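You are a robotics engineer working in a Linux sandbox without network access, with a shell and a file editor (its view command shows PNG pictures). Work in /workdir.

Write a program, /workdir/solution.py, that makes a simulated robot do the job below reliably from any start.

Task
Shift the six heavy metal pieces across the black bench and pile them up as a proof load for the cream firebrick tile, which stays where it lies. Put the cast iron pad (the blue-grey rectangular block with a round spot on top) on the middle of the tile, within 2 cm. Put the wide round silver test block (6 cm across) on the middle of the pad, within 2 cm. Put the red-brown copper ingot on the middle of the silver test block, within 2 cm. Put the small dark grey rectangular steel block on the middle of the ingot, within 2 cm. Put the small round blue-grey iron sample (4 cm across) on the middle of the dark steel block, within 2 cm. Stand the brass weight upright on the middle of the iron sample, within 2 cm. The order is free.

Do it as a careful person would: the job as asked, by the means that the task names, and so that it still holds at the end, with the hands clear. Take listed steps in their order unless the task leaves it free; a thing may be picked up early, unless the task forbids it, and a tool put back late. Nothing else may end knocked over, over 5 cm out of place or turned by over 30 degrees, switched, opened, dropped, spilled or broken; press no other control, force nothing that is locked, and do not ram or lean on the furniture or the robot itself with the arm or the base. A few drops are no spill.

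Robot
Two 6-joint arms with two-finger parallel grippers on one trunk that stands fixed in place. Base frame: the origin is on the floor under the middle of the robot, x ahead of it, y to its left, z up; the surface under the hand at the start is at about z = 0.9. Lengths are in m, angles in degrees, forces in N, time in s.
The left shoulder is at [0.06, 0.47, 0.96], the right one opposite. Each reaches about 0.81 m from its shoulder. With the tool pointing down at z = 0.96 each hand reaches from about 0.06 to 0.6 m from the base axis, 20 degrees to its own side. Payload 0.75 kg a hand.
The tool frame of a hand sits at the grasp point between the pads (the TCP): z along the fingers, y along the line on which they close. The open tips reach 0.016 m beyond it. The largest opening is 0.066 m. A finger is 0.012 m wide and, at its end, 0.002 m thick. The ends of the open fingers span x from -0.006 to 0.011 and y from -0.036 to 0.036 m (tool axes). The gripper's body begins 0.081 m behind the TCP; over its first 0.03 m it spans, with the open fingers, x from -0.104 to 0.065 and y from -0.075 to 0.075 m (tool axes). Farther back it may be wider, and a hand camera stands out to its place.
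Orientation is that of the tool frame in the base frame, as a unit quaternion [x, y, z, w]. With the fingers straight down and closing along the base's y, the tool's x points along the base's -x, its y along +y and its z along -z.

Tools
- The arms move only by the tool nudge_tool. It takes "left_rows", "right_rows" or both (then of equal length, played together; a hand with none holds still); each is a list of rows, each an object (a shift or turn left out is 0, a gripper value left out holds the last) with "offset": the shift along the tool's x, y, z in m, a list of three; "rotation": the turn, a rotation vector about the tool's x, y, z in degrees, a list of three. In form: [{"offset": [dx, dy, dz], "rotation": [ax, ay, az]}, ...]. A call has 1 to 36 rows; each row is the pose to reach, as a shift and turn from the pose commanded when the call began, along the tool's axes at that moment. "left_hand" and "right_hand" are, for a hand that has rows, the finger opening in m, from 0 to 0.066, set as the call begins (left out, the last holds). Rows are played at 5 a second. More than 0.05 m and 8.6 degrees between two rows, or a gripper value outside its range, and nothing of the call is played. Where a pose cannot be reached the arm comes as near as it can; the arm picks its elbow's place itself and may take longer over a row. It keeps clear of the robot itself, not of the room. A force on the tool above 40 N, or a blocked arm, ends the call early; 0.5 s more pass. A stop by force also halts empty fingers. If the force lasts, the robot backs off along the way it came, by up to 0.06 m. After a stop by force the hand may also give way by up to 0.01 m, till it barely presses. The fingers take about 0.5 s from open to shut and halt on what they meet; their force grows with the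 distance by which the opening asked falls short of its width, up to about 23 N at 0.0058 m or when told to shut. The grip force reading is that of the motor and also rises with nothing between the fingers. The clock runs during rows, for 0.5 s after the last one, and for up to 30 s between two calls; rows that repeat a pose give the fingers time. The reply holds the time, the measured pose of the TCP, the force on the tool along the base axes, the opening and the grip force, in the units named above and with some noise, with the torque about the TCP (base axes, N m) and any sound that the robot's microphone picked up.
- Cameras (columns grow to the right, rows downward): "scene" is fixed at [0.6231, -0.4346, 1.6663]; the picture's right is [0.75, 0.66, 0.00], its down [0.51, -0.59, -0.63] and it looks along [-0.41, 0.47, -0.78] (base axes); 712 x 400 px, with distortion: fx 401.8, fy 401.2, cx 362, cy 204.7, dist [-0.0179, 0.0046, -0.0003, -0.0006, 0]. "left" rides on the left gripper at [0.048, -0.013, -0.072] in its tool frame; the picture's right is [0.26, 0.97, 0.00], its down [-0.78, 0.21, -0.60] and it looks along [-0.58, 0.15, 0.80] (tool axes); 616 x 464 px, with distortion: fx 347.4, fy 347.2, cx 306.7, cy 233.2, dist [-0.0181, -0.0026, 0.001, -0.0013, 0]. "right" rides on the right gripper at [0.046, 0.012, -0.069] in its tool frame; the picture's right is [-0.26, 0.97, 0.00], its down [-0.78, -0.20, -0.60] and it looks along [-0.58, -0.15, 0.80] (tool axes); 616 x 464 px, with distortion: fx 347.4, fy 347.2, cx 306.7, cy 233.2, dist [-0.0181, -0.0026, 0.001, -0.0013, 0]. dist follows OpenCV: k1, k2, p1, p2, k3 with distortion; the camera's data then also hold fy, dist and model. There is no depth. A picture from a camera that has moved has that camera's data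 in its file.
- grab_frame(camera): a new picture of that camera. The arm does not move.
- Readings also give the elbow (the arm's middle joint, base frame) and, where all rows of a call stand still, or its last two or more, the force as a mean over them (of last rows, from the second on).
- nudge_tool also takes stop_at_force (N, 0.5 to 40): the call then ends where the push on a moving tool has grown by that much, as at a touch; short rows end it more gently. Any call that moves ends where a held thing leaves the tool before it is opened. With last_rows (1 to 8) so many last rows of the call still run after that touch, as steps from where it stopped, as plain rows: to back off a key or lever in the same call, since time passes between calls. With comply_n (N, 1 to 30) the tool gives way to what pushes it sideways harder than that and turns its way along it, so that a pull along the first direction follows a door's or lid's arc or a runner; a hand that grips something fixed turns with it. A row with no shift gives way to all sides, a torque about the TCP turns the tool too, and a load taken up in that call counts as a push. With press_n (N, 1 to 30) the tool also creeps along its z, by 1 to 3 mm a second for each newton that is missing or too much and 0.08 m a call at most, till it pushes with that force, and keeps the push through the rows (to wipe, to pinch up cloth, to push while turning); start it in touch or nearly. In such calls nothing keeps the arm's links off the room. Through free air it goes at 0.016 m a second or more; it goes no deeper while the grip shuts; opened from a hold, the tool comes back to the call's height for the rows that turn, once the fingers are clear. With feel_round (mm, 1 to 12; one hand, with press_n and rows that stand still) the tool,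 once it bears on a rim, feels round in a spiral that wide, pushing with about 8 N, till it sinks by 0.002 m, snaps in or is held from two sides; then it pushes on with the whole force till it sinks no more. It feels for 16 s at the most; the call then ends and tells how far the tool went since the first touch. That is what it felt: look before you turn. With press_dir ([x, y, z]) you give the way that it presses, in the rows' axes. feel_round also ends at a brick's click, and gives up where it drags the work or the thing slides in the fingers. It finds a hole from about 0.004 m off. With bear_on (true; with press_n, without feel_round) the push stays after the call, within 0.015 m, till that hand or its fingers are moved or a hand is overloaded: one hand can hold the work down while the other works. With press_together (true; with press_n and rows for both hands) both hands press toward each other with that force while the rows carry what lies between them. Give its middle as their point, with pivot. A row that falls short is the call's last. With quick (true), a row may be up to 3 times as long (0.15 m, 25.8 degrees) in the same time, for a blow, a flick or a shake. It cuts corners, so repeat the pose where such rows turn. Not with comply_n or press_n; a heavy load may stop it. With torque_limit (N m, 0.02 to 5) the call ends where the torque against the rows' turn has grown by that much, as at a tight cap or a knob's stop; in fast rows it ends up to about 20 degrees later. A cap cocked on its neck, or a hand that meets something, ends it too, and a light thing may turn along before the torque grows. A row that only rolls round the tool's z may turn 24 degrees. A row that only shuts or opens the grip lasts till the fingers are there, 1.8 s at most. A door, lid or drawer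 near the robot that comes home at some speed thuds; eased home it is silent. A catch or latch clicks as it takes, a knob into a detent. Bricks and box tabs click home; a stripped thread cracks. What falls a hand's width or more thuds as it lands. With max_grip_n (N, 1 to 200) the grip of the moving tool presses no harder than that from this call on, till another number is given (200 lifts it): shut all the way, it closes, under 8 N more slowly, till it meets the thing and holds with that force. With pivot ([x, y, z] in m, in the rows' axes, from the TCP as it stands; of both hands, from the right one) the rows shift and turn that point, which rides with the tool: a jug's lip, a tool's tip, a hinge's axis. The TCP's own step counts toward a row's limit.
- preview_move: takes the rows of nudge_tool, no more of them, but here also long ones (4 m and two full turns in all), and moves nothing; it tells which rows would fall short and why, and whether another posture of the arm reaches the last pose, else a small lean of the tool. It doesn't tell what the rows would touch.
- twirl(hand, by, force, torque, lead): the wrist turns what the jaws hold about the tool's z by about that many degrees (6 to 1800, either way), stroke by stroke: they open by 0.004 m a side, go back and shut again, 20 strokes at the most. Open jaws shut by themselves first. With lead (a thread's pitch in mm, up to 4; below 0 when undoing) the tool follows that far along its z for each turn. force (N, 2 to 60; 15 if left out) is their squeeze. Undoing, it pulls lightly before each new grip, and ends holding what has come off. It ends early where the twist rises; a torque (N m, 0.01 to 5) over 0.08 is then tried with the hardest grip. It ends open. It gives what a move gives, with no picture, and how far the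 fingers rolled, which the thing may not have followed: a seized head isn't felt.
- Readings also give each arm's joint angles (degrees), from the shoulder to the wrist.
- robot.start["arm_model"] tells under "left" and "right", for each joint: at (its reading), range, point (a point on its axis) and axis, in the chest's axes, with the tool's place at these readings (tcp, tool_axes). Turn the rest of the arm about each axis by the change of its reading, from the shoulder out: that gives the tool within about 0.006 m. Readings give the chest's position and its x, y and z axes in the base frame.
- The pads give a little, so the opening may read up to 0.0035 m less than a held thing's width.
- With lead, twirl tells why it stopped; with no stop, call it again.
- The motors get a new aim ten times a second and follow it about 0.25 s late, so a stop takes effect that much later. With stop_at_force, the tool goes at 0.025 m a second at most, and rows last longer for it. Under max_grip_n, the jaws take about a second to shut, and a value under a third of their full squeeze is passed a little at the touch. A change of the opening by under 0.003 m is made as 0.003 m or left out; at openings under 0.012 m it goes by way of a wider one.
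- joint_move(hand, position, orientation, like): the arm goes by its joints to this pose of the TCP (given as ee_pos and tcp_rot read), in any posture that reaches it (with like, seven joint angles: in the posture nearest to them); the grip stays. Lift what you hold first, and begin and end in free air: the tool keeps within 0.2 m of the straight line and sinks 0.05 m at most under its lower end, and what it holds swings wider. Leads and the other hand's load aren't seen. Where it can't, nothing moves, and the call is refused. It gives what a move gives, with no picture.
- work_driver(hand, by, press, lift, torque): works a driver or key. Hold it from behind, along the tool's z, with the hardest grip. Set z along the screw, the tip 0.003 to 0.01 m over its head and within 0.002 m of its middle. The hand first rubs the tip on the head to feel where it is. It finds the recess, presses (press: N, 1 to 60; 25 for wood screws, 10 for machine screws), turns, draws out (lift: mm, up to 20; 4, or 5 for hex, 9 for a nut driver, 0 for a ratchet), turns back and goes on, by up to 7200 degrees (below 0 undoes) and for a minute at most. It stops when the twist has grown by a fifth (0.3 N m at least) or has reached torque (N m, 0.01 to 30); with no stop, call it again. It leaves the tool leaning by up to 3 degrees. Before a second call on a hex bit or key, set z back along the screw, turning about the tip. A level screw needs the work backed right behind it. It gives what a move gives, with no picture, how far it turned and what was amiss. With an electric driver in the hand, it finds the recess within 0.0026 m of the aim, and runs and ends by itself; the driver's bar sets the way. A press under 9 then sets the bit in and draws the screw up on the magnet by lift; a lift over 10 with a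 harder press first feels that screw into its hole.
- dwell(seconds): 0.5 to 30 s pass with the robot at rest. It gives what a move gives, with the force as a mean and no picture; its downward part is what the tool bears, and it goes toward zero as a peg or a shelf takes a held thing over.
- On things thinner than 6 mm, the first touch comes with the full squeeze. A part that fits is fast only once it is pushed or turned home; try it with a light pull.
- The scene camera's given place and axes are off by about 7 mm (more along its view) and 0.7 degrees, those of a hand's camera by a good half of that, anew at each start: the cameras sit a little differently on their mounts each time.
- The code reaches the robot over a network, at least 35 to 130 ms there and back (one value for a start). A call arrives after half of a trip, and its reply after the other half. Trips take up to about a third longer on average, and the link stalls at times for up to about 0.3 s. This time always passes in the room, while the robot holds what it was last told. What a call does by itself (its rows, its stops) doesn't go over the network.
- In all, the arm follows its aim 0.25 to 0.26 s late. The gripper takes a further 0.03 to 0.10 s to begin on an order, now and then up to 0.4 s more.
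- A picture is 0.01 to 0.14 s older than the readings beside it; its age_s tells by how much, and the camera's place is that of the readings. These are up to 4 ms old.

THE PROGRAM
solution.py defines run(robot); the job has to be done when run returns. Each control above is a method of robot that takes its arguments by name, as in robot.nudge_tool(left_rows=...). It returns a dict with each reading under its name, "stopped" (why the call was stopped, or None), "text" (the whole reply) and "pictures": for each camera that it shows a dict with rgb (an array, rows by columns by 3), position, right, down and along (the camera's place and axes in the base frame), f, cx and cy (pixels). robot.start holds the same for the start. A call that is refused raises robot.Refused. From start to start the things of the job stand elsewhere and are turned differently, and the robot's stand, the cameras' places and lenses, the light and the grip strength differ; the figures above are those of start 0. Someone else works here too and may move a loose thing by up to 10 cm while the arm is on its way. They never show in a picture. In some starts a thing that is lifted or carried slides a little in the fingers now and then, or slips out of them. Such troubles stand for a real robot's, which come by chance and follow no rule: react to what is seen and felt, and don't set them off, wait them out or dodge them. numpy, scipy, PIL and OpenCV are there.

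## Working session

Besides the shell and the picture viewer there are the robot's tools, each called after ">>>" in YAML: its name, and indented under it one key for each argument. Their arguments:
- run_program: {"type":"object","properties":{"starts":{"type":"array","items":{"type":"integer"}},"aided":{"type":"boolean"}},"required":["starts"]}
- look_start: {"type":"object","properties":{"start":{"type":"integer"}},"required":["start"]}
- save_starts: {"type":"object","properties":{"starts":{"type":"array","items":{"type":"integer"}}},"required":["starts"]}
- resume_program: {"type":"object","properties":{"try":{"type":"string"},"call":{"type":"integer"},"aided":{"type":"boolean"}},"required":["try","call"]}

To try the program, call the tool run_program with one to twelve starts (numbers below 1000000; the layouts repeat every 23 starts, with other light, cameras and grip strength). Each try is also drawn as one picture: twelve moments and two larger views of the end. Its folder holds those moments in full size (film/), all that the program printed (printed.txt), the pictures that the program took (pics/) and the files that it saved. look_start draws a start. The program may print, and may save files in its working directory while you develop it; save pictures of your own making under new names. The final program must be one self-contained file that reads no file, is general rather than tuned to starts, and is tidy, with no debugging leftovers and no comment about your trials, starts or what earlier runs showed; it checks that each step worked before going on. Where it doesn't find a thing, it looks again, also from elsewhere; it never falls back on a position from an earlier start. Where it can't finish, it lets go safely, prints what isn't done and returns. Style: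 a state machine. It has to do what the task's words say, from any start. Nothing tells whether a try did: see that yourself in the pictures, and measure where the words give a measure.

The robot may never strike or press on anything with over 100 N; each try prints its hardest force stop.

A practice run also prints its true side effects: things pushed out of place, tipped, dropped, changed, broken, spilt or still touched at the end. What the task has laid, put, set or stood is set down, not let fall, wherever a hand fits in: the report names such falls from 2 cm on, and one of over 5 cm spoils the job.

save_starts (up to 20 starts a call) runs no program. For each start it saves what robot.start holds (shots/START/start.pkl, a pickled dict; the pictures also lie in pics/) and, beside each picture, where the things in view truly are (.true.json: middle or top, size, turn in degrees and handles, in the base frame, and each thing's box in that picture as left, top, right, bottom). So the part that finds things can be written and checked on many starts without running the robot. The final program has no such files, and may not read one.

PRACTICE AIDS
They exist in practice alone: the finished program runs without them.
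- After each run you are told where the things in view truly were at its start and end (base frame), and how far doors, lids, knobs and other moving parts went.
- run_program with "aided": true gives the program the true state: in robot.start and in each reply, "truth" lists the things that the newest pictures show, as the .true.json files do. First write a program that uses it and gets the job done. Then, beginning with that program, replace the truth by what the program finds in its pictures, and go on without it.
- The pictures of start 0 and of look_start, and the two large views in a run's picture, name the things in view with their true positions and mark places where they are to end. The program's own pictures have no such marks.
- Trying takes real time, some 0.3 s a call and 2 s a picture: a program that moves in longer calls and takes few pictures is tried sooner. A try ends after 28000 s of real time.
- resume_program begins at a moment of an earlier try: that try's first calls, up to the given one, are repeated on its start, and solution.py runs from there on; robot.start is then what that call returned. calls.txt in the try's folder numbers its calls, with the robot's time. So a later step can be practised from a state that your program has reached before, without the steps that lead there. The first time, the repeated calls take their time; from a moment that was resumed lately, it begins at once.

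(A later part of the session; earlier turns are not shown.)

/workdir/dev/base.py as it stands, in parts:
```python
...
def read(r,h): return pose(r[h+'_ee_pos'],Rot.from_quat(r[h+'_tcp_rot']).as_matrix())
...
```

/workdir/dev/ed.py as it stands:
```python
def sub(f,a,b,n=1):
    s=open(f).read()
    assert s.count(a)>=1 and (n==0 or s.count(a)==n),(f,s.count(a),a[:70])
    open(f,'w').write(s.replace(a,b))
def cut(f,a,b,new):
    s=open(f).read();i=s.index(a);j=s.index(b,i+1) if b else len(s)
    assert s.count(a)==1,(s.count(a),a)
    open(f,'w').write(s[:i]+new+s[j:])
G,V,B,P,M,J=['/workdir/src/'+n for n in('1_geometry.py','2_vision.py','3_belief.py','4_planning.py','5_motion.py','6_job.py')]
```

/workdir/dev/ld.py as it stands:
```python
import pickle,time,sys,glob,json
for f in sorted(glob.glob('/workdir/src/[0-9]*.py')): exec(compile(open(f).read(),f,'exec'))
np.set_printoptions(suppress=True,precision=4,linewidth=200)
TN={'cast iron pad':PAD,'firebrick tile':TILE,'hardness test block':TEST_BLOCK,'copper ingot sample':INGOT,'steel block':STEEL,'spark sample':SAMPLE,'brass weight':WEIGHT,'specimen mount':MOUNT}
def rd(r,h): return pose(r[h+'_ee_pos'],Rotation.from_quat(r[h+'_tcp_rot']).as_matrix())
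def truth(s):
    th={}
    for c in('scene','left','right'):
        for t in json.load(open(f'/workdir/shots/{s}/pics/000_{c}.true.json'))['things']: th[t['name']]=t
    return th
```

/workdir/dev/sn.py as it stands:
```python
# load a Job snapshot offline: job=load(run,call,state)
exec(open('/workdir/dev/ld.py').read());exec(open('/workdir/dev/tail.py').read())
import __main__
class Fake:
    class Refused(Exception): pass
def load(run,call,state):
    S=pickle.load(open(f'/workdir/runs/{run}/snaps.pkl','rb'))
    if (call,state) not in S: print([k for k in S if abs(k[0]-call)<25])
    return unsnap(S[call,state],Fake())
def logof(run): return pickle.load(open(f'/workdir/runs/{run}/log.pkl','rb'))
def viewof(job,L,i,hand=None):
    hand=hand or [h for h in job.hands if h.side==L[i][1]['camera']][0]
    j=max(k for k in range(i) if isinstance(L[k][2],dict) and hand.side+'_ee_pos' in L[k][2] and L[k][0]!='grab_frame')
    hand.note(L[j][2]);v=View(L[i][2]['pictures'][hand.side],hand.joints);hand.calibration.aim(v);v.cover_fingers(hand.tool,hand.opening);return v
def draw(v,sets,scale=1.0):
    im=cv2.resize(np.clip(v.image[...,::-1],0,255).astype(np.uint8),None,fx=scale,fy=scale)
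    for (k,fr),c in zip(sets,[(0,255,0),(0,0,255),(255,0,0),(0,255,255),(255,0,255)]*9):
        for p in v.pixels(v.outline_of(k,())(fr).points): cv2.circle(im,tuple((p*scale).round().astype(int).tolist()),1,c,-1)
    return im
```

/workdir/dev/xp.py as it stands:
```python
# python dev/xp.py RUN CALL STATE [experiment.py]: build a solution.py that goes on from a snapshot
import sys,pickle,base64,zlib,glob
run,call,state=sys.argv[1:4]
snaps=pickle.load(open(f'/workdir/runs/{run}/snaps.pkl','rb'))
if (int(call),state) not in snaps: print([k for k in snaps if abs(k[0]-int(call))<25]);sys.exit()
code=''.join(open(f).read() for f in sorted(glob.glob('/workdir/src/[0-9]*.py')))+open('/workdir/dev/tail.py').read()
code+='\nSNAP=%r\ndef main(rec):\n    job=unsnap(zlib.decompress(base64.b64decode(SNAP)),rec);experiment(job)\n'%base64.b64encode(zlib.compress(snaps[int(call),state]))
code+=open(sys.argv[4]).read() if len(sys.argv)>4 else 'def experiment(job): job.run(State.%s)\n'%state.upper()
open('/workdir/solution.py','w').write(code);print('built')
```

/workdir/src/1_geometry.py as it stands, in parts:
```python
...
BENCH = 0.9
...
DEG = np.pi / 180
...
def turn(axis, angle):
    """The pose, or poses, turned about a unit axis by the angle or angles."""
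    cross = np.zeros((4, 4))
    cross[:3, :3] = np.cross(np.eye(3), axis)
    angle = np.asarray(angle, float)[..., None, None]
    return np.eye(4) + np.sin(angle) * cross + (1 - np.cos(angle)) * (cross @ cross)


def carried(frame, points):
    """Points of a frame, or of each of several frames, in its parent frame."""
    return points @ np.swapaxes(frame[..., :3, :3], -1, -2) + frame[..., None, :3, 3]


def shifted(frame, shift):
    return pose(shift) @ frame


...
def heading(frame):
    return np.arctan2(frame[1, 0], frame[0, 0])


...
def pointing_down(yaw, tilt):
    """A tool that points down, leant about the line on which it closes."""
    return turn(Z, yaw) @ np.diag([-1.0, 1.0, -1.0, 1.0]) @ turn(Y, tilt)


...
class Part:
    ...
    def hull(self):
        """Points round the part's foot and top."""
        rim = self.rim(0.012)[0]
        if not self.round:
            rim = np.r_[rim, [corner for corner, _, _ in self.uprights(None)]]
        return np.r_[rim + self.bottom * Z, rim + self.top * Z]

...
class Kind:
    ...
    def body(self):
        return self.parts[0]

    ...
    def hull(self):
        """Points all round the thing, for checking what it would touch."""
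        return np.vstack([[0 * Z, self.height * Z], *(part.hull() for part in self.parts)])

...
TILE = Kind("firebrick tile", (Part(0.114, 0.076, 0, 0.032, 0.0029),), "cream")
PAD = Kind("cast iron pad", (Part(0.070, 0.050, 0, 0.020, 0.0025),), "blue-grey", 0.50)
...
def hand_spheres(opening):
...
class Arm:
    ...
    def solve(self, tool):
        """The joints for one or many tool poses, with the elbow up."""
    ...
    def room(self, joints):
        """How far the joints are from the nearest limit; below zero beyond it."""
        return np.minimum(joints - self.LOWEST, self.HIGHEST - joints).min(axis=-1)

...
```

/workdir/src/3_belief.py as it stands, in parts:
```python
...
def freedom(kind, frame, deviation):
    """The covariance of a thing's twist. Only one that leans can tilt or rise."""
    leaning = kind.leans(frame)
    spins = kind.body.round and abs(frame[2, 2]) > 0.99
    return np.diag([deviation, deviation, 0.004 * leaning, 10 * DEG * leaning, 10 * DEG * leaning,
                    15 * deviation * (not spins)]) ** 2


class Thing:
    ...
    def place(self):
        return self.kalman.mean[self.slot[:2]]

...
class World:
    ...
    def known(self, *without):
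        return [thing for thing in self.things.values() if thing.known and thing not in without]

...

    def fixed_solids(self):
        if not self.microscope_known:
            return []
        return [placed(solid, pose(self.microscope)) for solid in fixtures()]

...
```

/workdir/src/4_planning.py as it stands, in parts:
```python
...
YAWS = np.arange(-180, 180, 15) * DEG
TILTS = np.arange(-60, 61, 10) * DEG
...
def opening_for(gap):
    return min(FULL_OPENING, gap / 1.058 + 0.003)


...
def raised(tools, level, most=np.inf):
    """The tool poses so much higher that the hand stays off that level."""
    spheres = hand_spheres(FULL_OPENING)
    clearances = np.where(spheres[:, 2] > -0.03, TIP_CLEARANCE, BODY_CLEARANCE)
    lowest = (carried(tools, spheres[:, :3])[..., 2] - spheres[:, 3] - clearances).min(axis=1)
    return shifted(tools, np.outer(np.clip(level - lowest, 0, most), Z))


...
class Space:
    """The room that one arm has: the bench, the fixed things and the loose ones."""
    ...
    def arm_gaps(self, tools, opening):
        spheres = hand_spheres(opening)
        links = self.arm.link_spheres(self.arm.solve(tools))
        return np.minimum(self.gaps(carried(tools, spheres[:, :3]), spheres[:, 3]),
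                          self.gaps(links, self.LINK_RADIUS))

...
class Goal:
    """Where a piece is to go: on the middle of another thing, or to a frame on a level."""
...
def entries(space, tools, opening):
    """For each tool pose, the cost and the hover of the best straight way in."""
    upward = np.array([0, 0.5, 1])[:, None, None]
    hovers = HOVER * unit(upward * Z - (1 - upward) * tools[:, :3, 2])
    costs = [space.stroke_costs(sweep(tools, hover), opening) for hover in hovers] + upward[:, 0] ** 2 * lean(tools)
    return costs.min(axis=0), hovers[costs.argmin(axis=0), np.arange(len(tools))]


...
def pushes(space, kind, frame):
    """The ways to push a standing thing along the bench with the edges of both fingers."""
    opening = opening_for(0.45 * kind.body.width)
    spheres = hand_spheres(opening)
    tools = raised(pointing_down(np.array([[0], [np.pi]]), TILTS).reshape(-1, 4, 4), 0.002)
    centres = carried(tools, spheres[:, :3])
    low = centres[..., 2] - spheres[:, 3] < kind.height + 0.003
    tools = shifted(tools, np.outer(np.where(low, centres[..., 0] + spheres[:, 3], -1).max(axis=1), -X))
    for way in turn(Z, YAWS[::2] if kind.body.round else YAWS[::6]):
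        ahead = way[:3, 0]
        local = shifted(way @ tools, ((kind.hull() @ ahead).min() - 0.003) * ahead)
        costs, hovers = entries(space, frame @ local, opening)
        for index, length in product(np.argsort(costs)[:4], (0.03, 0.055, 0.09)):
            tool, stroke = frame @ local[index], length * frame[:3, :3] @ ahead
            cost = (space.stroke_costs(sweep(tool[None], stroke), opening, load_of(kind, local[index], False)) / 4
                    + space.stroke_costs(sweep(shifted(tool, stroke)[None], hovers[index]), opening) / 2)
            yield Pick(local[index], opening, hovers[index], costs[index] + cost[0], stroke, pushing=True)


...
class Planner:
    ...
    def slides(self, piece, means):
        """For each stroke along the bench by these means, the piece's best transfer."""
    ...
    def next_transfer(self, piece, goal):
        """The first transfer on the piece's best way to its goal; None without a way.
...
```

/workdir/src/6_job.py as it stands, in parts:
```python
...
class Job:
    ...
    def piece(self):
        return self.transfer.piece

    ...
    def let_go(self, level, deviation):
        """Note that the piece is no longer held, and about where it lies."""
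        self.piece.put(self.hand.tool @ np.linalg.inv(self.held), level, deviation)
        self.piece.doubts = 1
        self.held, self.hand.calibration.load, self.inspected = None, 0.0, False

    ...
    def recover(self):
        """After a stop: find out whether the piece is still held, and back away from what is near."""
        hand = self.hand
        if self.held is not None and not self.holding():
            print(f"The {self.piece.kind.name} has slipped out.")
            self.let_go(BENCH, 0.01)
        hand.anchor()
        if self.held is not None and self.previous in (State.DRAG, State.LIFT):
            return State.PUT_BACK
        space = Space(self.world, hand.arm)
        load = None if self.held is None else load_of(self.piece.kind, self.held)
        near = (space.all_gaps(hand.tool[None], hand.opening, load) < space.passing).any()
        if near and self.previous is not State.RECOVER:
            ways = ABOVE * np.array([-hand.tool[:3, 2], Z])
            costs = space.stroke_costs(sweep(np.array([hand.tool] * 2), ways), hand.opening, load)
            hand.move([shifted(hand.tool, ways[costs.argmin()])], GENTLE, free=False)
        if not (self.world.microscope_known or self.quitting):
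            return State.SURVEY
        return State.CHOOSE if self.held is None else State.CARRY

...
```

```bash
cd /workdir; cat src/1_geometry.py
```

```text
"""Pile six metal pieces on the firebrick tile with a two-armed robot.

The hand cameras measure the things by fitting their known outlines to the
edges in each picture. One Kalman filter turns these fits into the places of
the things and into the errors of the joint readings. A planner picks the arm,
the grip and a free path, and a state machine (class Job) does one piece after
the other, checking every step with the cameras and the readings.

Lengths are in metres and angles in radians. Poses are 4 x 4 matrices.
"""
import copy
from collections import Counter
from dataclasses import dataclass, replace
from enum import Enum, auto
from itertools import groupby, product

import cv2
import numpy as np
from scipy.sparse.csgraph import dijkstra
from scipy.spatial.transform import Rotation

BENCH = 0.9
FULL_OPENING = 0.066
DEG = np.pi / 180
X, Y, Z = np.eye(3)


# ------------------------------------------------------------------ poses

def unit(vectors):
    length = np.linalg.norm(vectors, axis=-1, keepdims=True)
    return vectors / np.maximum(length, 1e-12)


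def pose(position=(0, 0, 0), rotation=None):
    position = np.asarray(position, float)
    result = np.tile(np.eye(4), position.shape[:-1] + (1, 1))
    result[..., :3, 3] = position
    if rotation is not None:
        result[..., :3, :3] = rotation
    return result


def turn(axis, angle):
    """The pose, or poses, turned about a unit axis by the angle or angles."""
    cross = np.zeros((4, 4))
    cross[:3, :3] = np.cross(np.eye(3), axis)
    angle = np.asarray(angle, float)[..., None, None]
    return np.eye(4) + np.sin(angle) * cross + (1 - np.cos(angle)) * (cross @ cross)


def carried(frame, points):
    """Points of a frame, or of each of several frames, in its parent frame."""
    return points @ np.swapaxes(frame[..., :3, :3], -1, -2) + frame[..., None, :3, 3]


def shifted(frame, shift):
    return pose(shift) @ frame


def on_level(frame, level):
    return shifted(frame, (level - frame[2, 3]) * Z)


def heading(frame):
    return np.arctan2(frame[1, 0], frame[0, 0])


def upright(frame):
    return frame[2, 2] > 0.99


def twisted(frame, twist):
    """The frame shifted by twist[:3] and turned in its place by twist[3:]."""
    rotation = Rotation.from_rotvec(twist[3:]).as_matrix()
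    return pose(frame[:3, 3] + twist[:3], rotation @ frame[:3, :3])


def twist_between(first, second):
    rotation = Rotation.from_matrix(second[:3, :3] @ first[:3, :3].T)
    return np.r_[second[:3, 3] - first[:3, 3], rotation.as_rotvec()]


def gap_between(first, second):
    """The distance and the angle between two poses."""
    return np.linalg.norm(twist_between(first, second).reshape(2, 3), axis=1)


def line(first, second, step, step_angle):
    """Evenly spaced poses after the first, up to and with the second."""
    twist = twist_between(first, second)
    distance, angle = np.linalg.norm(twist.reshape(2, 3), axis=1)
    count = int(np.ceil(max(distance / step, angle / step_angle, 1)))
    twists = np.outer(np.arange(1, count + 1) / count, twist)
    rotations = Rotation.from_rotvec(twists[:, 3:]).as_matrix() @ first[:3, :3]
    return pose(first[:3, 3] + twists[:, :3], rotations)


def pointing_down(yaw, tilt):
    """A tool that points down, leant about the line on which it closes."""
    return turn(Z, yaw) @ np.diag([-1.0, 1.0, -1.0, 1.0]) @ turn(Y, tilt)


def lever(offset):
    """The matrix that refers a twist to a point which lies offset further."""
    result = np.eye(6)
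    result[:3, 3:] = np.cross(offset, np.eye(3))
    return result


# ------------------------------------------------------------------ solids
# A convex solid is an array of planes (outward normal, offset), so that the
# largest of their values at a point tells how far outside the point lies.

def box(low, high):
    return np.r_[np.c_[np.eye(3), -np.array(high)], np.c_[-np.eye(3), low]]


def prism(radius, bottom, top, sides=20):
    angles = np.arange(sides) * 2 * np.pi / sides
    walls = np.c_[np.cos(angles), np.sin(angles), 0 * angles, 0 * angles - radius]
    return np.r_[walls, [[0, 0, 1, -top], [0, 0, -1, bottom]]]


def placed(solid, frame):
    return solid @ np.linalg.inv(frame)


def hidden(eye, points, solids):
    """Which of the points lie behind or in one of the solids, from the eye."""
    result = np.zeros(len(points), bool)
    for solid in solids:
        at_eye = solid[:, :3] @ eye + solid[:, 3]
        slope = (points - eye) @ solid[:, :3].T
        crossing = -at_eye / np.where(np.abs(slope) < 1e-9, 1e-9, slope)
        enters = np.where(slope <= -1e-9, crossing, 0).max(axis=1)
        leaves = np.where(slope > -1e-9, crossing, 1).min(axis=1)
        result |= np.maximum(enters, 0) < np.minimum(leaves, 1)
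    return result


@dataclass(frozen=True)
class Part:
    """A block or an upright cylinder, centred on z. Its edges are rounded by
    the bevel; the rim of its foot lies the taper inside that of its top."""
    length: float
    width: float
    bottom: float
    top: float
    bevel: float
    round: bool = False
    taper: float = 0.0

    @property
    def size(self):
        return np.array([self.length, self.width, self.top - self.bottom])

    def solid(self, shrink=0.0):
        length, width = self.length / 2 - shrink, self.width / 2 - shrink
        if self.round:
            return prism(length, self.bottom + shrink, self.top - shrink)
        return box((-length, -width, self.bottom + shrink), (length, width, self.top - shrink))

    def rim(self, step):
        """Points round the part's plan, and the outward normals there."""
        if self.round:
            count = max(12, int(np.pi * self.length / step))
            angles = np.arange(count) * 2 * np.pi / count
            normals = np.c_[np.cos(angles), np.sin(angles), 0 * angles]
            return normals * self.length / 2, normals
        points, normals = [], []
        for normal in (X, Y, -X, -Y):
            depth, span = (self.length, self.width) if normal[0] else (self.width, self.length)
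            count = max(2, int(span / step))
            along = ((np.arange(count) + 1) / (count + 1) - 0.5) * (span - 2 * self.bevel)
            points.append(normal * depth / 2 + np.outer(along, np.cross(Z, normal)))
            normals.append(np.tile(normal, (count, 1)))
        return np.vstack(points), np.vstack(normals)

    def hull(self):
        """Points round the part's foot and top."""
        rim = self.rim(0.012)[0]
        if not self.round:
            rim = np.r_[rim, [corner for corner, _, _ in self.uprights(None)]]
        return np.r_[rim + self.bottom * Z, rim + self.top * Z]

    def uprights(self, eye):
        """The upright edges: a point of each, and the normals beside it."""
        if not self.round:
            return [((a * self.length / 2, b * self.width / 2, 0), a * X, b * Y)
                    for a in (-1, 1) for b in (-1, 1)]
        distance = np.hypot(*eye[:2])
        if distance < 0.65 * self.length:
            return []
        spread = np.arccos(self.length / 2 / distance)
        result = []
        for angle in np.arctan2(eye[1], eye[0]) + np.array([-spread, spread]):
            out = turn(Z, angle)[:3, 0]
            side = np.cross(Z, out)
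            corner = out * (self.length / 2 + 0.414 * self.bevel)
            result.append((corner, unit(out + side), unit(out - side)))
        return result

    def edges(self, eye, step):
        """Points on the edges that the eye sees, the edges' directions there,
        and which of the points lie on the contour."""
        rim, normals = self.rim(step)
        up = np.tile(Z, (len(rim), 1))
        groups = [(rim + self.top * Z, normals, up), (rim + self.bottom * Z, normals, -up)]
        count = max(2, int((self.top - self.bottom) / step))
        heights = np.linspace(self.bottom, self.top, count + 2)[1:-1]
        for corner, one, other in self.uprights(eye):
            groups.append((corner + np.outer(heights, Z),
                           np.tile(one, (count, 1)), np.tile(other, (count, 1))))
        sharp, one, other = (np.vstack(column) for column in zip(*groups))
        sharp[:, :2] *= 1 - 2 * self.taper / self.length * (self.top - sharp[:, 2:]) / (self.top - self.bottom)
        tangents = np.cross(one, other)
        core = sharp - self.bevel * (one + other)
        sight = eye - core
        one_seen, other_seen = (one * sight).sum(1) > 0, (other * sight).sum(1) > 0
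        outward = unit(np.cross(tangents, sight))
        outward *= np.sign((outward * (one + other)).sum(1))[:, None]
        contour = one_seen != other_seen
        points = core + self.bevel * np.where(contour[:, None], outward, unit(one + other))
        seen = one_seen | other_seen
        return points[seen], tangents[seen], contour[seen]


def cylinder(diameter, bottom, top, bevel, taper=0.0):
    return Part(diameter, diameter, bottom, top, bevel, True, taper)


@dataclass(frozen=True)
class Kind:
    """What a loose thing looks like. Its frame is in the middle of its foot."""
    name: str
    parts: tuple
    colour: str
    mass: float = 0.0
    grip_height: float = 0.012

    @property
    def body(self):
        return self.parts[0]

    @property
    def height(self):
        return self.parts[-1].top

    @property
    def middle(self):
        return self.body.top / 2 * Z

    @property
    def flip(self):
        """The pose that turns it upside down in its place."""
        return pose(self.height * Z) @ turn(X, np.pi)

    @property
    def reversible(self):
        """Whether it has the same shape upside down."""
        return len(self.parts) == 1 and not self.body.taper

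    def hull(self):
        """Points all round the thing, for checking what it would touch."""
        return np.vstack([[0 * Z, self.height * Z], *(part.hull() for part in self.parts)])

    def faces(self, up):
        """For each face that it can rest on, where up then is, and how high its frame is."""
        body = self.body
        sides = [unit(up * [1, 1, 0])] if body.round else [X, -X, Y, -Y]
        return [(Z, 0), (-Z, self.height)] + [
            (unit(side + body.taper / body.top * Z), np.linalg.norm(side * body.size) / 2 - body.taper)
            for side in sides if side.any()]

    def leans(self, frame):
        """Whether it would need a prop to stay in this frame."""
        return max(up @ frame[2, :3] for up, _ in self.faces(frame[2, :3])) < np.cos(8 * DEG)

    def at_rest(self, frame):
        """The frame turned on to the nearest face and laid on the origin."""
        up, height = max(self.faces(frame[2, :3]), key=lambda face: face[0] @ frame[2, :3])
        axis, angle = unit(np.cross(frame[:3, :3] @ up, Z)), np.arccos(min(up @ frame[2, :3], 1))
        return pose(height * Z) @ turn(axis, angle) @ pose(rotation=frame[:3, :3])

    def tilted(self, axis, angle):
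        """The frame in which it leans or lies by that angle, its middle above the origin."""
        frame = turn(axis, angle)
        if self.leans(frame):
            frame = on_level(frame, -carried(frame, self.hull())[:, 2].min())
        else:
            frame = self.at_rest(frame)
        return shifted(frame, -carried(frame, self.middle[None])[0] * [1, 1, 0])

    def tumbles(self):
        """Frames in which it may end after a fall: leaning, on its side, or upside down."""
        tilts = product([X] if self.body.round else [X, Y], np.array([15, 30, 45, 60, 90]) * DEG)
        frames = [turn(Z, np.arange(0, 360, 12) * DEG) @ self.tilted(axis, angle) for axis, angle in tilts]
        return np.concatenate(frames + [self.flip[None]] * bool(self.body.taper))

    def top_points(self, frame):
        """Points on the side of the body that faces up."""
        up, body = frame[2, :3], self.body
        rim, normals = body.rim(0.004)
        if abs(up[2]) > 0.6:
            inset = body.bevel + 0.0025 + body.taper * (up[2] < 0)
            return 0.95 * rim - inset * normals + body.top * (up[2] > 0) * Z
        facing = normals @ up > (normals @ up).max() - 0.12
        return np.vstack([rim[facing] + share * body.top * Z for share in (0.25, 0.5, 0.75)])


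TILE = Kind("firebrick tile", (Part(0.114, 0.076, 0, 0.032, 0.0029),), "cream")
PAD = Kind("cast iron pad", (Part(0.070, 0.050, 0, 0.020, 0.0025),), "blue-grey", 0.50)
TEST_BLOCK = Kind("silver test block", (cylinder(0.060, 0, 0.015, 0.0017),), "silver", 0.33)
INGOT = Kind("copper ingot", (Part(0.080, 0.036, 0, 0.022, 0.0046),), "red-brown", 0.55)
STEEL = Kind("steel block", (Part(0.050, 0.036, 0, 0.025, 0.0008),), "dark grey", 0.35)
SAMPLE = Kind("iron sample", (cylinder(0.0423, 0, 0.018, 0.0005, 0.0021),), "blue-grey", 0.18)
WEIGHT = Kind("brass weight", (cylinder(0.0405, 0, 0.0403, 0.0008), cylinder(0.0247, 0.050, 0.059, 0.0021)),
              "brass", 0.50, 0.028)
MOUNT = Kind("specimen mount", (cylinder(0.038, 0, 0.020, 0.0018),), "red")
PILE = (TILE, PAD, TEST_BLOCK, INGOT, STEEL, SAMPLE, WEIGHT)

# The fixed things are given from the middle of the microscope's front foot line.
BLUE_BUTTON = np.array([-0.007, -0.012, 0.046])
RED_SWITCH = np.array([-0.007, -0.060, 0.041])
BENCH_FRONT, BENCH_RIGHT = -0.118, -0.400


def fixtures():
    """The microscope with its controls, the dryer and the monitor."""
    head = np.r_[box((0, -0.09, 0), (0.132, 0.09, 0.182)),
                 [[-0.924, 0, 0.382, -0.0363], [0.952, 0, 0.306, -0.1547]]]
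    eyepieces = [placed(prism(0.017, 0, 0.108, 8), pose((0.058, y, 0.175)) @ turn(Y, -38 * DEG))
                 for y in (-0.0325, 0.0325)]
    lamp_knob = placed(prism(0.0145, 0, 0.025, 8), pose((0, 0.05, 0.04)) @ turn(Y, -90 * DEG))
    return [head, *eyepieces, lamp_knob,
            box((0.13, -0.09, 0), (0.42, 0.09, 0.09)),
            box((0.30, -0.09, 0.09), (0.42, 0.09, 0.19)),
            box((0.13, -0.115, 0.185), (0.36, 0.115, 0.205)),
            box((0.03, 0.09, 0.085), (0.10, 0.165, 0.16)),
            box((-0.012, -0.022, 0.036), (0, -0.002, 0.056)),
            box((-0.013, -0.07, 0.026), (0, -0.05, 0.056)),
            box((0.05, -0.118, 0.028), (0.09, -0.09, 0.068)),
            box((0.05, 0.235, 0), (0.30, 0.70, 0.12)),
            box((0.36, -0.28, 0), (0.48, -0.04, 0.22))]


# ------------------------------------------------------------------ the robot

# Sections through a finger, in the tool frame: z, least and most x, and how
# far its inner and outer faces lie outside the opening.
FINGER = np.array([[0.0148, -0.002, 0.011, 0.000, 0.0024], [0.008, -0.004, 0.012, 0.000, 0.005],
                   [0.000, -0.007, 0.013, 0.001, 0.008], [-0.010, -0.011, 0.016, 0.002, 0.013],
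                   [-0.022, -0.016, 0.020, 0.003, 0.019], [-0.036, -0.022, 0.026, 0.005, 0.025],
                   [-0.050, -0.026, 0.030, 0.006, 0.029], [-0.066, -0.020, 0.020, 0.006, 0.029]])
# Spheres (x, y, z, radius) round the rail, both cameras and the wrist.
HAND_BODY = np.array(
    [[x, y, -0.092, 0.018] for x in (-0.007, 0.007) for y in (-0.06, -0.03, 0, 0.03, 0.06)]
    + [sphere for y in (-0.011, 0.011) for sphere in (
        [-0.100, y, -0.113, 0.020], [-0.080, y, -0.123, 0.021], [0.051, y, -0.082, 0.016])]
    + [[-0.032, 0, -0.105, 0.022], [-0.050, 0, -0.125, 0.018], [0, 0, -0.12, 0.028],
       [0, 0, -0.15, 0.037], [0, 0, -0.175, 0.037], [0, 0, -0.2, 0.037]])
GRIP_POINT = np.array([0.003, 0, 0.008])


def finger_gap(opening):
    """The true gap between the fingertips at a reading of the opening."""
    return max(0.0, 1.058 * (opening - 0.003))


def hand_spheres(opening):
    spheres = []
    for z, least, most, inner, outer in FINGER:
        radius = (outer - inner) / 2
        y = finger_gap(opening) / 2 + inner + radius
        for x in np.linspace(least + radius, most - radius, 3):
            spheres += [[x, y, z, radius], [x, -y, z, radius]]
    return np.r_[spheres, HAND_BODY]


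class Arm:
    """An arm's kinematics. Its joints are counted as swing, shoulder pitch,
    elbow bend, forearm roll, wrist pitch and tool roll; all are zero with the
    arm stretched out along x."""
    AXES = (Z, -Y, Y, X, Y, X)
    LOWEST = np.array([-170, 13, 21, -110, 12, -168]) * DEG
    HIGHEST = np.array([170, 150, 150, 110, 120, 168]) * DEG
    FLANGE = turn(Y, 90 * DEG)

    def __init__(self, model, chest):
        points = np.array(model["point"]) + chest
        self.shoulder = points[1]
        corners = [points[1], points[3], points[5], np.array(model["tcp"]) + chest]
        self.upper, self.fore, self.hand = np.linalg.norm(np.diff(corners, axis=0), axis=1)
        self.strength = 11.4

    def frames(self, joints):
        """The frames of the six joints, and last that of the tool."""
        frame, result = pose(self.shoulder), []
        for index, reach in enumerate((0, 0, self.upper, 0, self.fore, 0)):
            frame = frame @ pose(reach * X) @ turn(self.AXES[index], joints[..., index])
            result.append(frame)
        return result + [frame @ pose(self.hand * X) @ self.FLANGE]

    def tool(self, joints):
        return self.frames(joints)[-1]

    def solve(self, tool):
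        """The joints for one or many tool poses, with the elbow up."""
        wrist = tool[..., :3, 3] - self.hand * tool[..., :3, 2] - self.shoulder
        swing = np.arctan2(wrist[..., 1], wrist[..., 0])
        cosine = ((wrist ** 2).sum(-1) - self.upper ** 2 - self.fore ** 2) / (2 * self.upper * self.fore)
        bend = np.arccos(np.clip(cosine, -1, 1))
        pitch = (np.arctan2(wrist[..., 2], np.hypot(wrist[..., 0], wrist[..., 1]))
                 + np.arctan2(self.fore * np.sin(bend), self.upper + self.fore * np.cos(bend)))
        rest = turn(Y, pitch - bend) @ turn(Z, -swing) @ tool @ self.FLANGE.T
        return np.stack([swing, pitch, bend,
                         np.arctan2(rest[..., 1, 0], -rest[..., 2, 0]),
                         np.arccos(np.clip(rest[..., 0, 0], -1, 1)),
                         np.arctan2(rest[..., 0, 1], rest[..., 0, 2])], axis=-1)

    def room(self, joints):
        """How far the joints are from the nearest limit; below zero beyond it."""
        return np.minimum(joints - self.LOWEST, self.HIGHEST - joints).min(axis=-1)

    def jacobian(self, joints, point):
        """The twist at a point that rides on the tool, for each joint's turn."""
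        frames = np.array(self.frames(joints)[:6])
        axes = np.einsum("jab,jb->ja", frames[:, :3, :3], self.AXES)
        return np.c_[np.cross(axes, point - frames[:, :3, 3]), axes].T

    def torques(self, joints, load):
        """The weight's torque on each joint: that of the arm, that of the load."""
        frames = np.stack(self.frames(joints), axis=-3)
        axes = np.einsum("...jab,jb->...ja", frames[..., :6, :3, :3], self.AXES)
        pivots = frames[..., :6, :3, 3]
        links = np.array([[0, 0.33, 0.67, 0, 0, 0], [0, 0, 0.35, 0, 0.65, 0]]) @ pivots
        hand_and_load = carried(frames[..., 6, :, :], np.array([[-0.02, 0, -0.105], [0, 0, 0]]))
        centres = np.concatenate([links, hand_and_load], axis=-2)
        weights = -9.81 * np.array([0.8, 0.73, 0.7, load])
        borne = np.arange(6) <= np.array([1, 2, 5, 5])[:, None]
        moments = np.cross(centres[..., None, :] - pivots[..., None, :, :], Z) * weights[:, None, None]
        each = (moments * axes[..., None, :, :]).sum(-1) * borne
        return each[..., :3, :].sum(-2), each[..., 3, :]

    def burden(self, joints, load):
        """The torque of all that weighs on the shoulder. Beyond its strength it can't rise."""
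        return -sum(self.torques(joints, load))[..., 1]

    def link_spheres(self, joints):
        """Centres of spheres along the upper arm and the forearm."""
        frames = self.frames(joints)
        return np.concatenate([carried(frames[1], np.outer([0.5, 0.75, 1], self.upper * X)),
                               carried(frames[2], np.outer([0.2, 0.4, 0.55, 0.7, 0.85], self.fore * X))],
                              axis=-2)
```

```bash
cd /workdir; export OMP_NUM_THREADS=1 OPENBLAS_NUM_THREADS=1; cat > /tmp/p1.py <<'E'
exec(open('/workdir/dev/sn.py').read())
job=load('024_start37',0,'choose');W=job.world;pl=job.planner;piece=W.things[PAD]
print(W.microscope,[(t.kind.name,t.place.round(4)*1000,round(heading(t.frame)/DEG)) for t in W.known()])
for hand in job.hands:
    sp=Space(W,hand.arm,piece)
    kind,frame=PAD,piece.frame
    ps=list(pushes(sp,kind,frame));print(hand.side,[(round(p.cost,1),(1000*p.stroke).round()) for p in ps if p.cost<1e9])
    opening = opening_for(0.45 * kind.body.width)
    spheres = hand_spheres(opening)
    tools = raised(pointing_down(np.array([[0], [np.pi]]), TILTS).reshape(-1, 4, 4), 0.002)
    centres = carried(tools, spheres[:, :3])
    low = centres[..., 2] - spheres[:, 3] < kind.height + 0.003
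    tools = shifted(tools, np.outer(np.where(low, centres[..., 0] + spheres[:, 3], -1).max(axis=1), -X))
    for way in turn(Z, YAWS[::6]):
        ahead = way[:3, 0]
        local = shifted(way @ tools, ((kind.hull() @ ahead).min() - 0.003) * ahead)
        costs, hovers = entries(sp, frame @ local, opening)
        print((frame[:3,:3]@ahead).round(1),costs.round(0))
        g=sp.arm_gaps(frame@local,opening);print('  ',g.argmin(1),(1000*g.min(1)).round(0), (sp.arm.room(sp.arm.solve(frame@local))/DEG).round())
E
python /tmp/p1.py
```

```text
[0.4 0.1 0.9] [('firebrick tile', array([304. , -46.3]), -83), ('cast iron pad', array([376.6, -57.1]), 89), ('silver test block', array([314.9,  74.5]), 0), ('copper ingot', array([ 481.8, -219.7]), 90), ('steel block', array([335.5, 173.3]), -27), ('iron sample', array([347.8, 238.3]), 0), ('brass weight', array([533.1, -78.4]), 0), ('specimen mount', array([314.4, 302.2]), 0)]
right []
[-0. -1.  0.] [inf inf inf inf inf inf inf inf inf  4. inf inf inf inf inf inf  4. inf inf inf inf inf inf inf inf inf]
   [ 1  1  1  1  1  1  1  1  1 14  1  1  1  1  1 14  0  1  1  1  1  1  1  1  1  1] [-70. -65. -53. -39. -23. -18. -15. -12.  -3.   4. -70. -68. -62. -32. -32.   0.   6.   4.  -1.  -7. -15. -31. -46. -60.  -2.  -8.] [-26. -21. -21. -21. -21. -21.  13.  25.  32.  36.  -0.  15.  21.  22.  25.  30.  36.  33.  25.   9. -21. -21. -21. -21.  -4. -17.]
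[ 1. -0. -0.] [inf inf inf inf inf inf inf inf inf inf inf inf inf inf inf inf inf inf inf inf inf inf inf inf inf inf]
   [14 14 14 14 14 14 14 14 14 14 14 14 14 14 14 14 14 14 14 14 14 14 14 14 14 14] [-14. -19. -17. -15. -14. -14. -16. -17. -17. -18. -11. -21. -21. -21. -10. -18. -18. -16. -15. -14. -14. -15. -17. -19. -21. -21.] [39. 42. 43. 42. 41. 38. 34. 30. 23. 16. 30. 22. 13.  9. 16.  7. 16. 24. 31. 35. 39. 41. 42. 42. 32. 34.]
[ 0.  1. -0.] [ 1.  1.  1.  5.  4.  4. inf inf inf inf inf inf inf inf inf inf inf 25. 10.  4.  4.  4.  2.  1. inf inf]
   [14  0 14 14 14 14 14  1  1  1 14 14 14 14 14  1 14 14 14 14 14 14 14  0  1  1] [  7.   6.   6.   2.   2.   3.   2. -14. -22. -22.  -1.  -1.  -1.  -1.  -1.  -4.  -2.   1.   2.   3.   3.   2.   5.   6. -15. -14.] [25. 31. 31. 35. 43. 42. 38. 32. 21. 11. 24. 15.  4. -0.  8. -1. 11. 21. 25. 28. 34. 42. 35. 30. 25. 26.]
[-1.  0.  0.] [inf inf inf inf inf inf inf inf inf inf inf inf inf inf inf inf inf inf inf inf inf inf inf inf inf inf]
   [19 19 20  1  1  1  1  1  1  1 19 20 20 11 19  1  1  1  1  1  1  1 20 20 14  1] [-17. -15.  -1.   1.   1.   1.   0.   0.  -0.   0. -11. -13.  -2. -16. -13.  -0.  -0.  -0.   0.   0.   1.   1.   0.  -3.  -6.   8.] [-21. -21. -21. -21. -21.   8.  21.  30.  34.  35.  16.  20.  24.  28.  28.  36.  35.  33.  29.  19.   5. -21. -21. -21.   9.  -1.]
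left []
[-0. -1.  0.] [inf inf inf inf inf inf inf inf inf inf inf inf inf inf inf inf inf inf inf inf inf inf inf inf inf inf]
   [ 1  1  1  1  1  1  1  1  1 14  1  1  1  1  1 14  0  1  1  1  1  1  1  1  1  1] [-70. -65. -53. -39. -23. -18. -15. -12.  -3.   4. -70. -68. -62. -32. -32.   0.   6.   4.  -1.  -7. -15. -31. -46. -60.  -2.  -8.] [ 28.  27.  31.  34.  29.  18.  -4. -21. -21. -21.   9.  -3. -16. -23. -21. -21. -21. -21. -21.   1.  21.  31.  35.  30.  16.  21.]
[ 1. -0. -0.] [inf inf inf inf inf inf inf inf inf inf inf inf inf inf inf inf inf inf inf inf inf inf inf inf inf inf]
   [14 14 14 14 14 14 14 14 14 14 14 14 14 14 14  1 14 14 14 14 14 14 14 14 14 14] [-14. -19. -17. -15. -14. -14. -16. -17. -17. -18. -11. -21. -21. -21. -10. -18. -18. -16. -15. -14. -14. -15. -17. -19. -21. -21.] [ 21.  22.  22.  17.   7. -10. -21. -21. -21. -21.   3.  -7. -21. -21. -21. -21. -21. -21. -21. -21.  -5.  10.  19.  22.  -4.   6.]
[ 0.  1. -0.] [inf inf inf inf inf inf inf inf inf inf inf inf inf inf inf inf inf inf inf inf inf inf inf inf inf inf]
   [14  0 14 14 14 14 14  1  1  1 14 14 14 14 14  1 14 14 14 14 14 14 14  0  1  1] [  7.   6.   6.   2.   2.   3.   2. -14. -22. -22.  -1.  -1.  -1.  -1.  -1.  -4.  -2.   1.   2.   3.   3.   2.   5.   6. -15. -14.] [-27. -21. -21. -21. -21. -21. -21. -21. -21.   4. -21. -21. -21.  -5. -21.  19.   0. -21. -21. -21. -21. -21. -21. -21. -21. -26.]
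[-1.  0.  0.] [inf inf inf inf inf inf inf inf inf inf inf inf inf inf inf inf inf inf inf inf inf inf inf inf inf inf]
   [ 1  1  1  1  1  1  1  1  1  1  1 20 20 11 19  1  1  1  1  1  1  1  1  1  1  1] [-93. -80. -60. -39. -17.   1.   0.   0.  -0.   0. -14. -13.  -2. -16. -13.  -0.  -0.  -0.   0.   0.   0. -22. -44. -65.  -7. -21.] [-21. -21. -21. -21. -21. -21. -21. -21. -21.  -8. -21. -21. -21.  -9. -21.   6. -15. -21. -21. -21. -21. -21. -21. -21. -21. -21.]
```

```bash
cd /workdir; export OMP_NUM_THREADS=1 OPENBLAS_NUM_THREADS=1; cat > /tmp/e1.py <<'E'
exec(open('dev/ed.py').read())
sub(P,'''        for index, length in product(np.argsort(costs)[:4], (0.03, 0.055, 0.09)):
            tool, stroke = frame @ local[index], length * frame[:3, :3] @ ahead
''','''        strokes = [length * (frame @ way @ turn(Z, slant * DEG))[:3, 0]
                   for length in (0.03, 0.055, 0.09) for slant in (0, -12, 12)]
        for index, stroke in product(np.argsort(costs)[:4], strokes):
            tool = frame @ local[index]
''')
sub(B,'''    def fixed_solids(self):
''','''    def shake(self):
        """Allow for what a falling thing may have done to the others."""
        for thing in self.known():
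            self.kalman.spread[np.ix_(thing.slot, thing.slot)] += freedom(thing.kind, thing.frame, 0.002)

    def fixed_solids(self):
''')
sub(J,'''            self.let_go(BENCH, 0.01)
''','''            self.world.shake()
            self.let_go(BENCH, 0.01)
''')
E
python /tmp/e1.py; cat > /tmp/p2.py <<'E'
exec(open('/workdir/dev/sn.py').read())
import time
job=load('024_start37',0,'choose');W=job.world;pl=job.planner;piece=W.things[PAD]
t0=time.time()
for t in pl.slides(piece,pushes): print(t.hand.side,round(t.cost,1),(1000*t.pick.stroke).round())
t=pl.next_transfer(piece,Goal(W.things[TILE]));print(t and (t.cost,t.pick.stroke*1000,t.pick.pushing),time.time()-t0)
E
python /tmp/p2.py
```

```text
right 4.0 [ 7. 29. -0.]
right 5.3 [ 18. -88.   0.]
right 6.6 [ 11. -54.   0.]
right 6.8 [  6. -29.   0.]
(np.float64(5.257995608667443), array([ 17.5, -88.3,   0. ]), True) 2.1117284297943115
```

```bash
cd /workdir; export OMP_NUM_THREADS=1 OPENBLAS_NUM_THREADS=1; python dev/xp.py 022_start37 76 choose
```

```text
built
```

>>> resume_program:
  try: "022_start37"
  call: 76

```text
start 37: the program ran to its end; ended at 461 s after 173 calls; force stops 0; side effects: none; picture: runs/025_start37/film.png
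truly, at the start (base frame, m): cast iron pad middle [0.399, -0.083, 0.91], turned -90.0 degrees; firebrick tile middle [0.309, -0.047, 0.916], turned 97.0 degrees; hardness test block middle [0.32, 0.074, 0.907], turned -167.0 degrees; copper ingot sample middle [0.486, -0.22, 0.911], turned -90.0 degrees; steel block middle [0.341, 0.173, 0.912], turned 154.0 degrees; spark sample middle [0.353, 0.238, 0.909], turned 12.0 degrees; brass weight middle [0.538, -0.079, 0.929], turned 64.0 degrees; metallurgical microscope photo button middle [0.384, 0.098, 0.946], slid to -0.0 (shut 0.0, open 0.004); microscope lamp knob middle [0.379, 0.16, 0.94], turned to 0.0 degrees (shut 0.0, open 120.0); metallurgical microscope power switch middle [0.385, 0.05, 0.941], turned to -0.0 degrees (shut 0.0, open 24.0); focus knob middle [0.46, 0.01, 0.948], turned to 0.0 degrees (shut 0.0, open 270.0); specimen mount middle [0.32, 0.302, 0.91], turned -110.0 degrees; objective turret middle [0.617, 0.108, 1.017], turned to 0.0 degrees (shut 0.0, open 120.0); specimen dryer heat switch middle [0.455, 0.42, 0.943], turned to -0.0 degrees (shut 0.0, open 24.0); dishes drawer middle [0.515, 0.07, 0.764], slid to 0.0 (shut 0.0, open 0.44); specimen dryer power switch middle [0.455, 0.47, 0.943], turned to -0.0 degrees (shut 0.0, open 24.0)
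truly, at the end (base frame, m): cast iron pad middle [0.308, -0.047, 0.942], turned -83.0 degrees; firebrick tile middle [0.305, -0.047, 0.916], turned 93.0 degrees; hardness test block middle [0.308, -0.045, 0.959], turned -176.0 degrees; copper ingot sample middle [0.308, -0.045, 0.978], turned -99.0 degrees; steel block middle [0.309, -0.047, 1.001], turned 126.0 degrees; spark sample middle [0.309, -0.047, 1.023], turned 19.0 degrees; brass weight middle [0.308, -0.048, 1.061], turned 85.0 degrees; specimen dryer power switch middle [0.455, 0.47, 0.943], turned to -0.0 degrees (shut 0.0, open 24.0); ultrasonic bath power switch middle [0.444, 0.597, 0.945], turned to -0.0 degrees (shut 0.0, open 24.0); specimen dryer heat switch middle [0.455, 0.42, 0.943], turned to -0.0 degrees (shut 0.0, open 24.0); specimen mount middle [0.32, 0.302, 0.91], turned -110.0 degrees; dryer fan middle [0.55, 0.43, 0.982], turned to 0.0 degrees (shut 0.0, open 360.0); microscope lamp knob middle [0.379, 0.16, 0.94], turned to 0.0 degrees (shut 0.0, open 120.0)
truly, parts that move: metallurgical microscope photo button slides from 0 (shut) to 4 (open) mm: -0 at the start, -0 to -0 on the way, -0 at the end; microscope lamp knob turns from 0 (shut) to 120 (open) degrees: 0 at the start, 0 to 0 on the way, 0 at the end; metallurgical microscope power switch turns from 0 (shut) to 24 (open) degrees: -0 at the start, -0 to -0 on the way, -0 at the end; focus knob turns from 0 (shut) to 270 (open) degrees: 0 at the start, 0 to 0 on the way, 0 at the end; objective turret turns from 0 (shut) to 120 (open) degrees: 0 at the start, 0 to 0 on the way, 0 at the end; specimen dryer heat switch turns from 0 (shut) to 24 (open) degrees: -0 at the start, -0 to -0 on the way, -0 at the end; dishes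 drawer slides from 0 (shut) to 440 (open) mm: 0 at the start, 0 to 0 on the way, 0 at the end; specimen dryer power switch turns from 0 (shut) to 24 (open) degrees: -0 at the start, -0 to -0 on the way, -0 at the end
The pile is complete.
```

```bash
cd /workdir; head -32 runs/025_start37/trace.txt | cut -c1-200
```

```text
== choose #1 t=137
  plan cast iron pad right cost 5.3 yaw -91 tilt -30 imb 276.5 open 24 stroke [ 17.5 -88.3   0. ] to [ 394.1 -145.4] 
== approach #1 t=137
  move r 2 to [376.8 -38.8 981. ] miss [ 0.4  1.7 -0.3] ang 0.3
  look#4 firt:S0.8 casp:S1.2 silb:S2.5 
  move r 1 to [377.7 -13.1 939.9] miss [ 0.  -0.1 -0.3] ang 0.3
  look#6 casp:S1.6 silb:S1.4 
  move r 1 to [377.6 -13.5 939.9] miss [0.9 0.3 1.7] ang 0.3
  move r 1 to [377.6 -13.5 939.9] miss [ 0.9 -0.4  0.3] ang 0.1
  move r 1 to [377.8  -2.3 920.4] miss [ 1.4 -1.8 -0.5] ang 0.4
  look#10 silb:S0.8 
== push #11 t=159
  move r 1 to [394.6 -92.  920.3] miss [ 1.3 -3.5 -6.2] ang 1.0
  move r 1 to [ 391.6 -117.7  987. ] miss [-0.2 -0.3  0.2] ang 0.2
  look#13 firt:S3.0 casp:M 
== choose #14 t=169
== search #14 t=169
  move r 1 to [ 365.6 -122.4 1027.3] miss [ 0.2 -0.7 -0.2] ang 0.2
  look#15 casp:S15.6 copi:S3.1 
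  found cast iron pad True [ 390.  -131.1  900. ] [-0. -0. 10.]
== choose #16 t=174
  plan cast iron pad right cost 0.2 yaw 89 tilt 10 imb 0.0 open 66 stroke [ 0.  0. 30.] to firebrick tile 
== approach #16 t=174
  move r 1 to [ 389.8 -141.7  990.4] miss [ 0.4 -0.3 -0.7] ang 0.1
  look#18 firt:S1.1 casp:S0.8 silb:S1.1 steb:S1.7 iros:S2.1 spem:S2.5 
  move r 1 to [ 391.2 -132.2  944.5] miss [ 0.1 -1.4 -1.1] ang 0.5
  look#20 firt:S0.4 casp:S0.5 silb:S0.4 steb:S0.5 iros:S0.6 spem:S0.7 
  move r 1 to [ 391.9 -131.9  944.5] miss [-0.1 -0.2  1. ] ang 0.1
  move r 1 to [ 392.  -127.9  921.5] miss [-0.   0.3 -0.3] ang 0.3
  look#23 firt:S0.5 casp:S0.2 silb:S0.4 steb:S0.4 
== grip #24 t=193
  opening 0.0 -> 49.6 moved [-0.2  0.1 -0.4]
```

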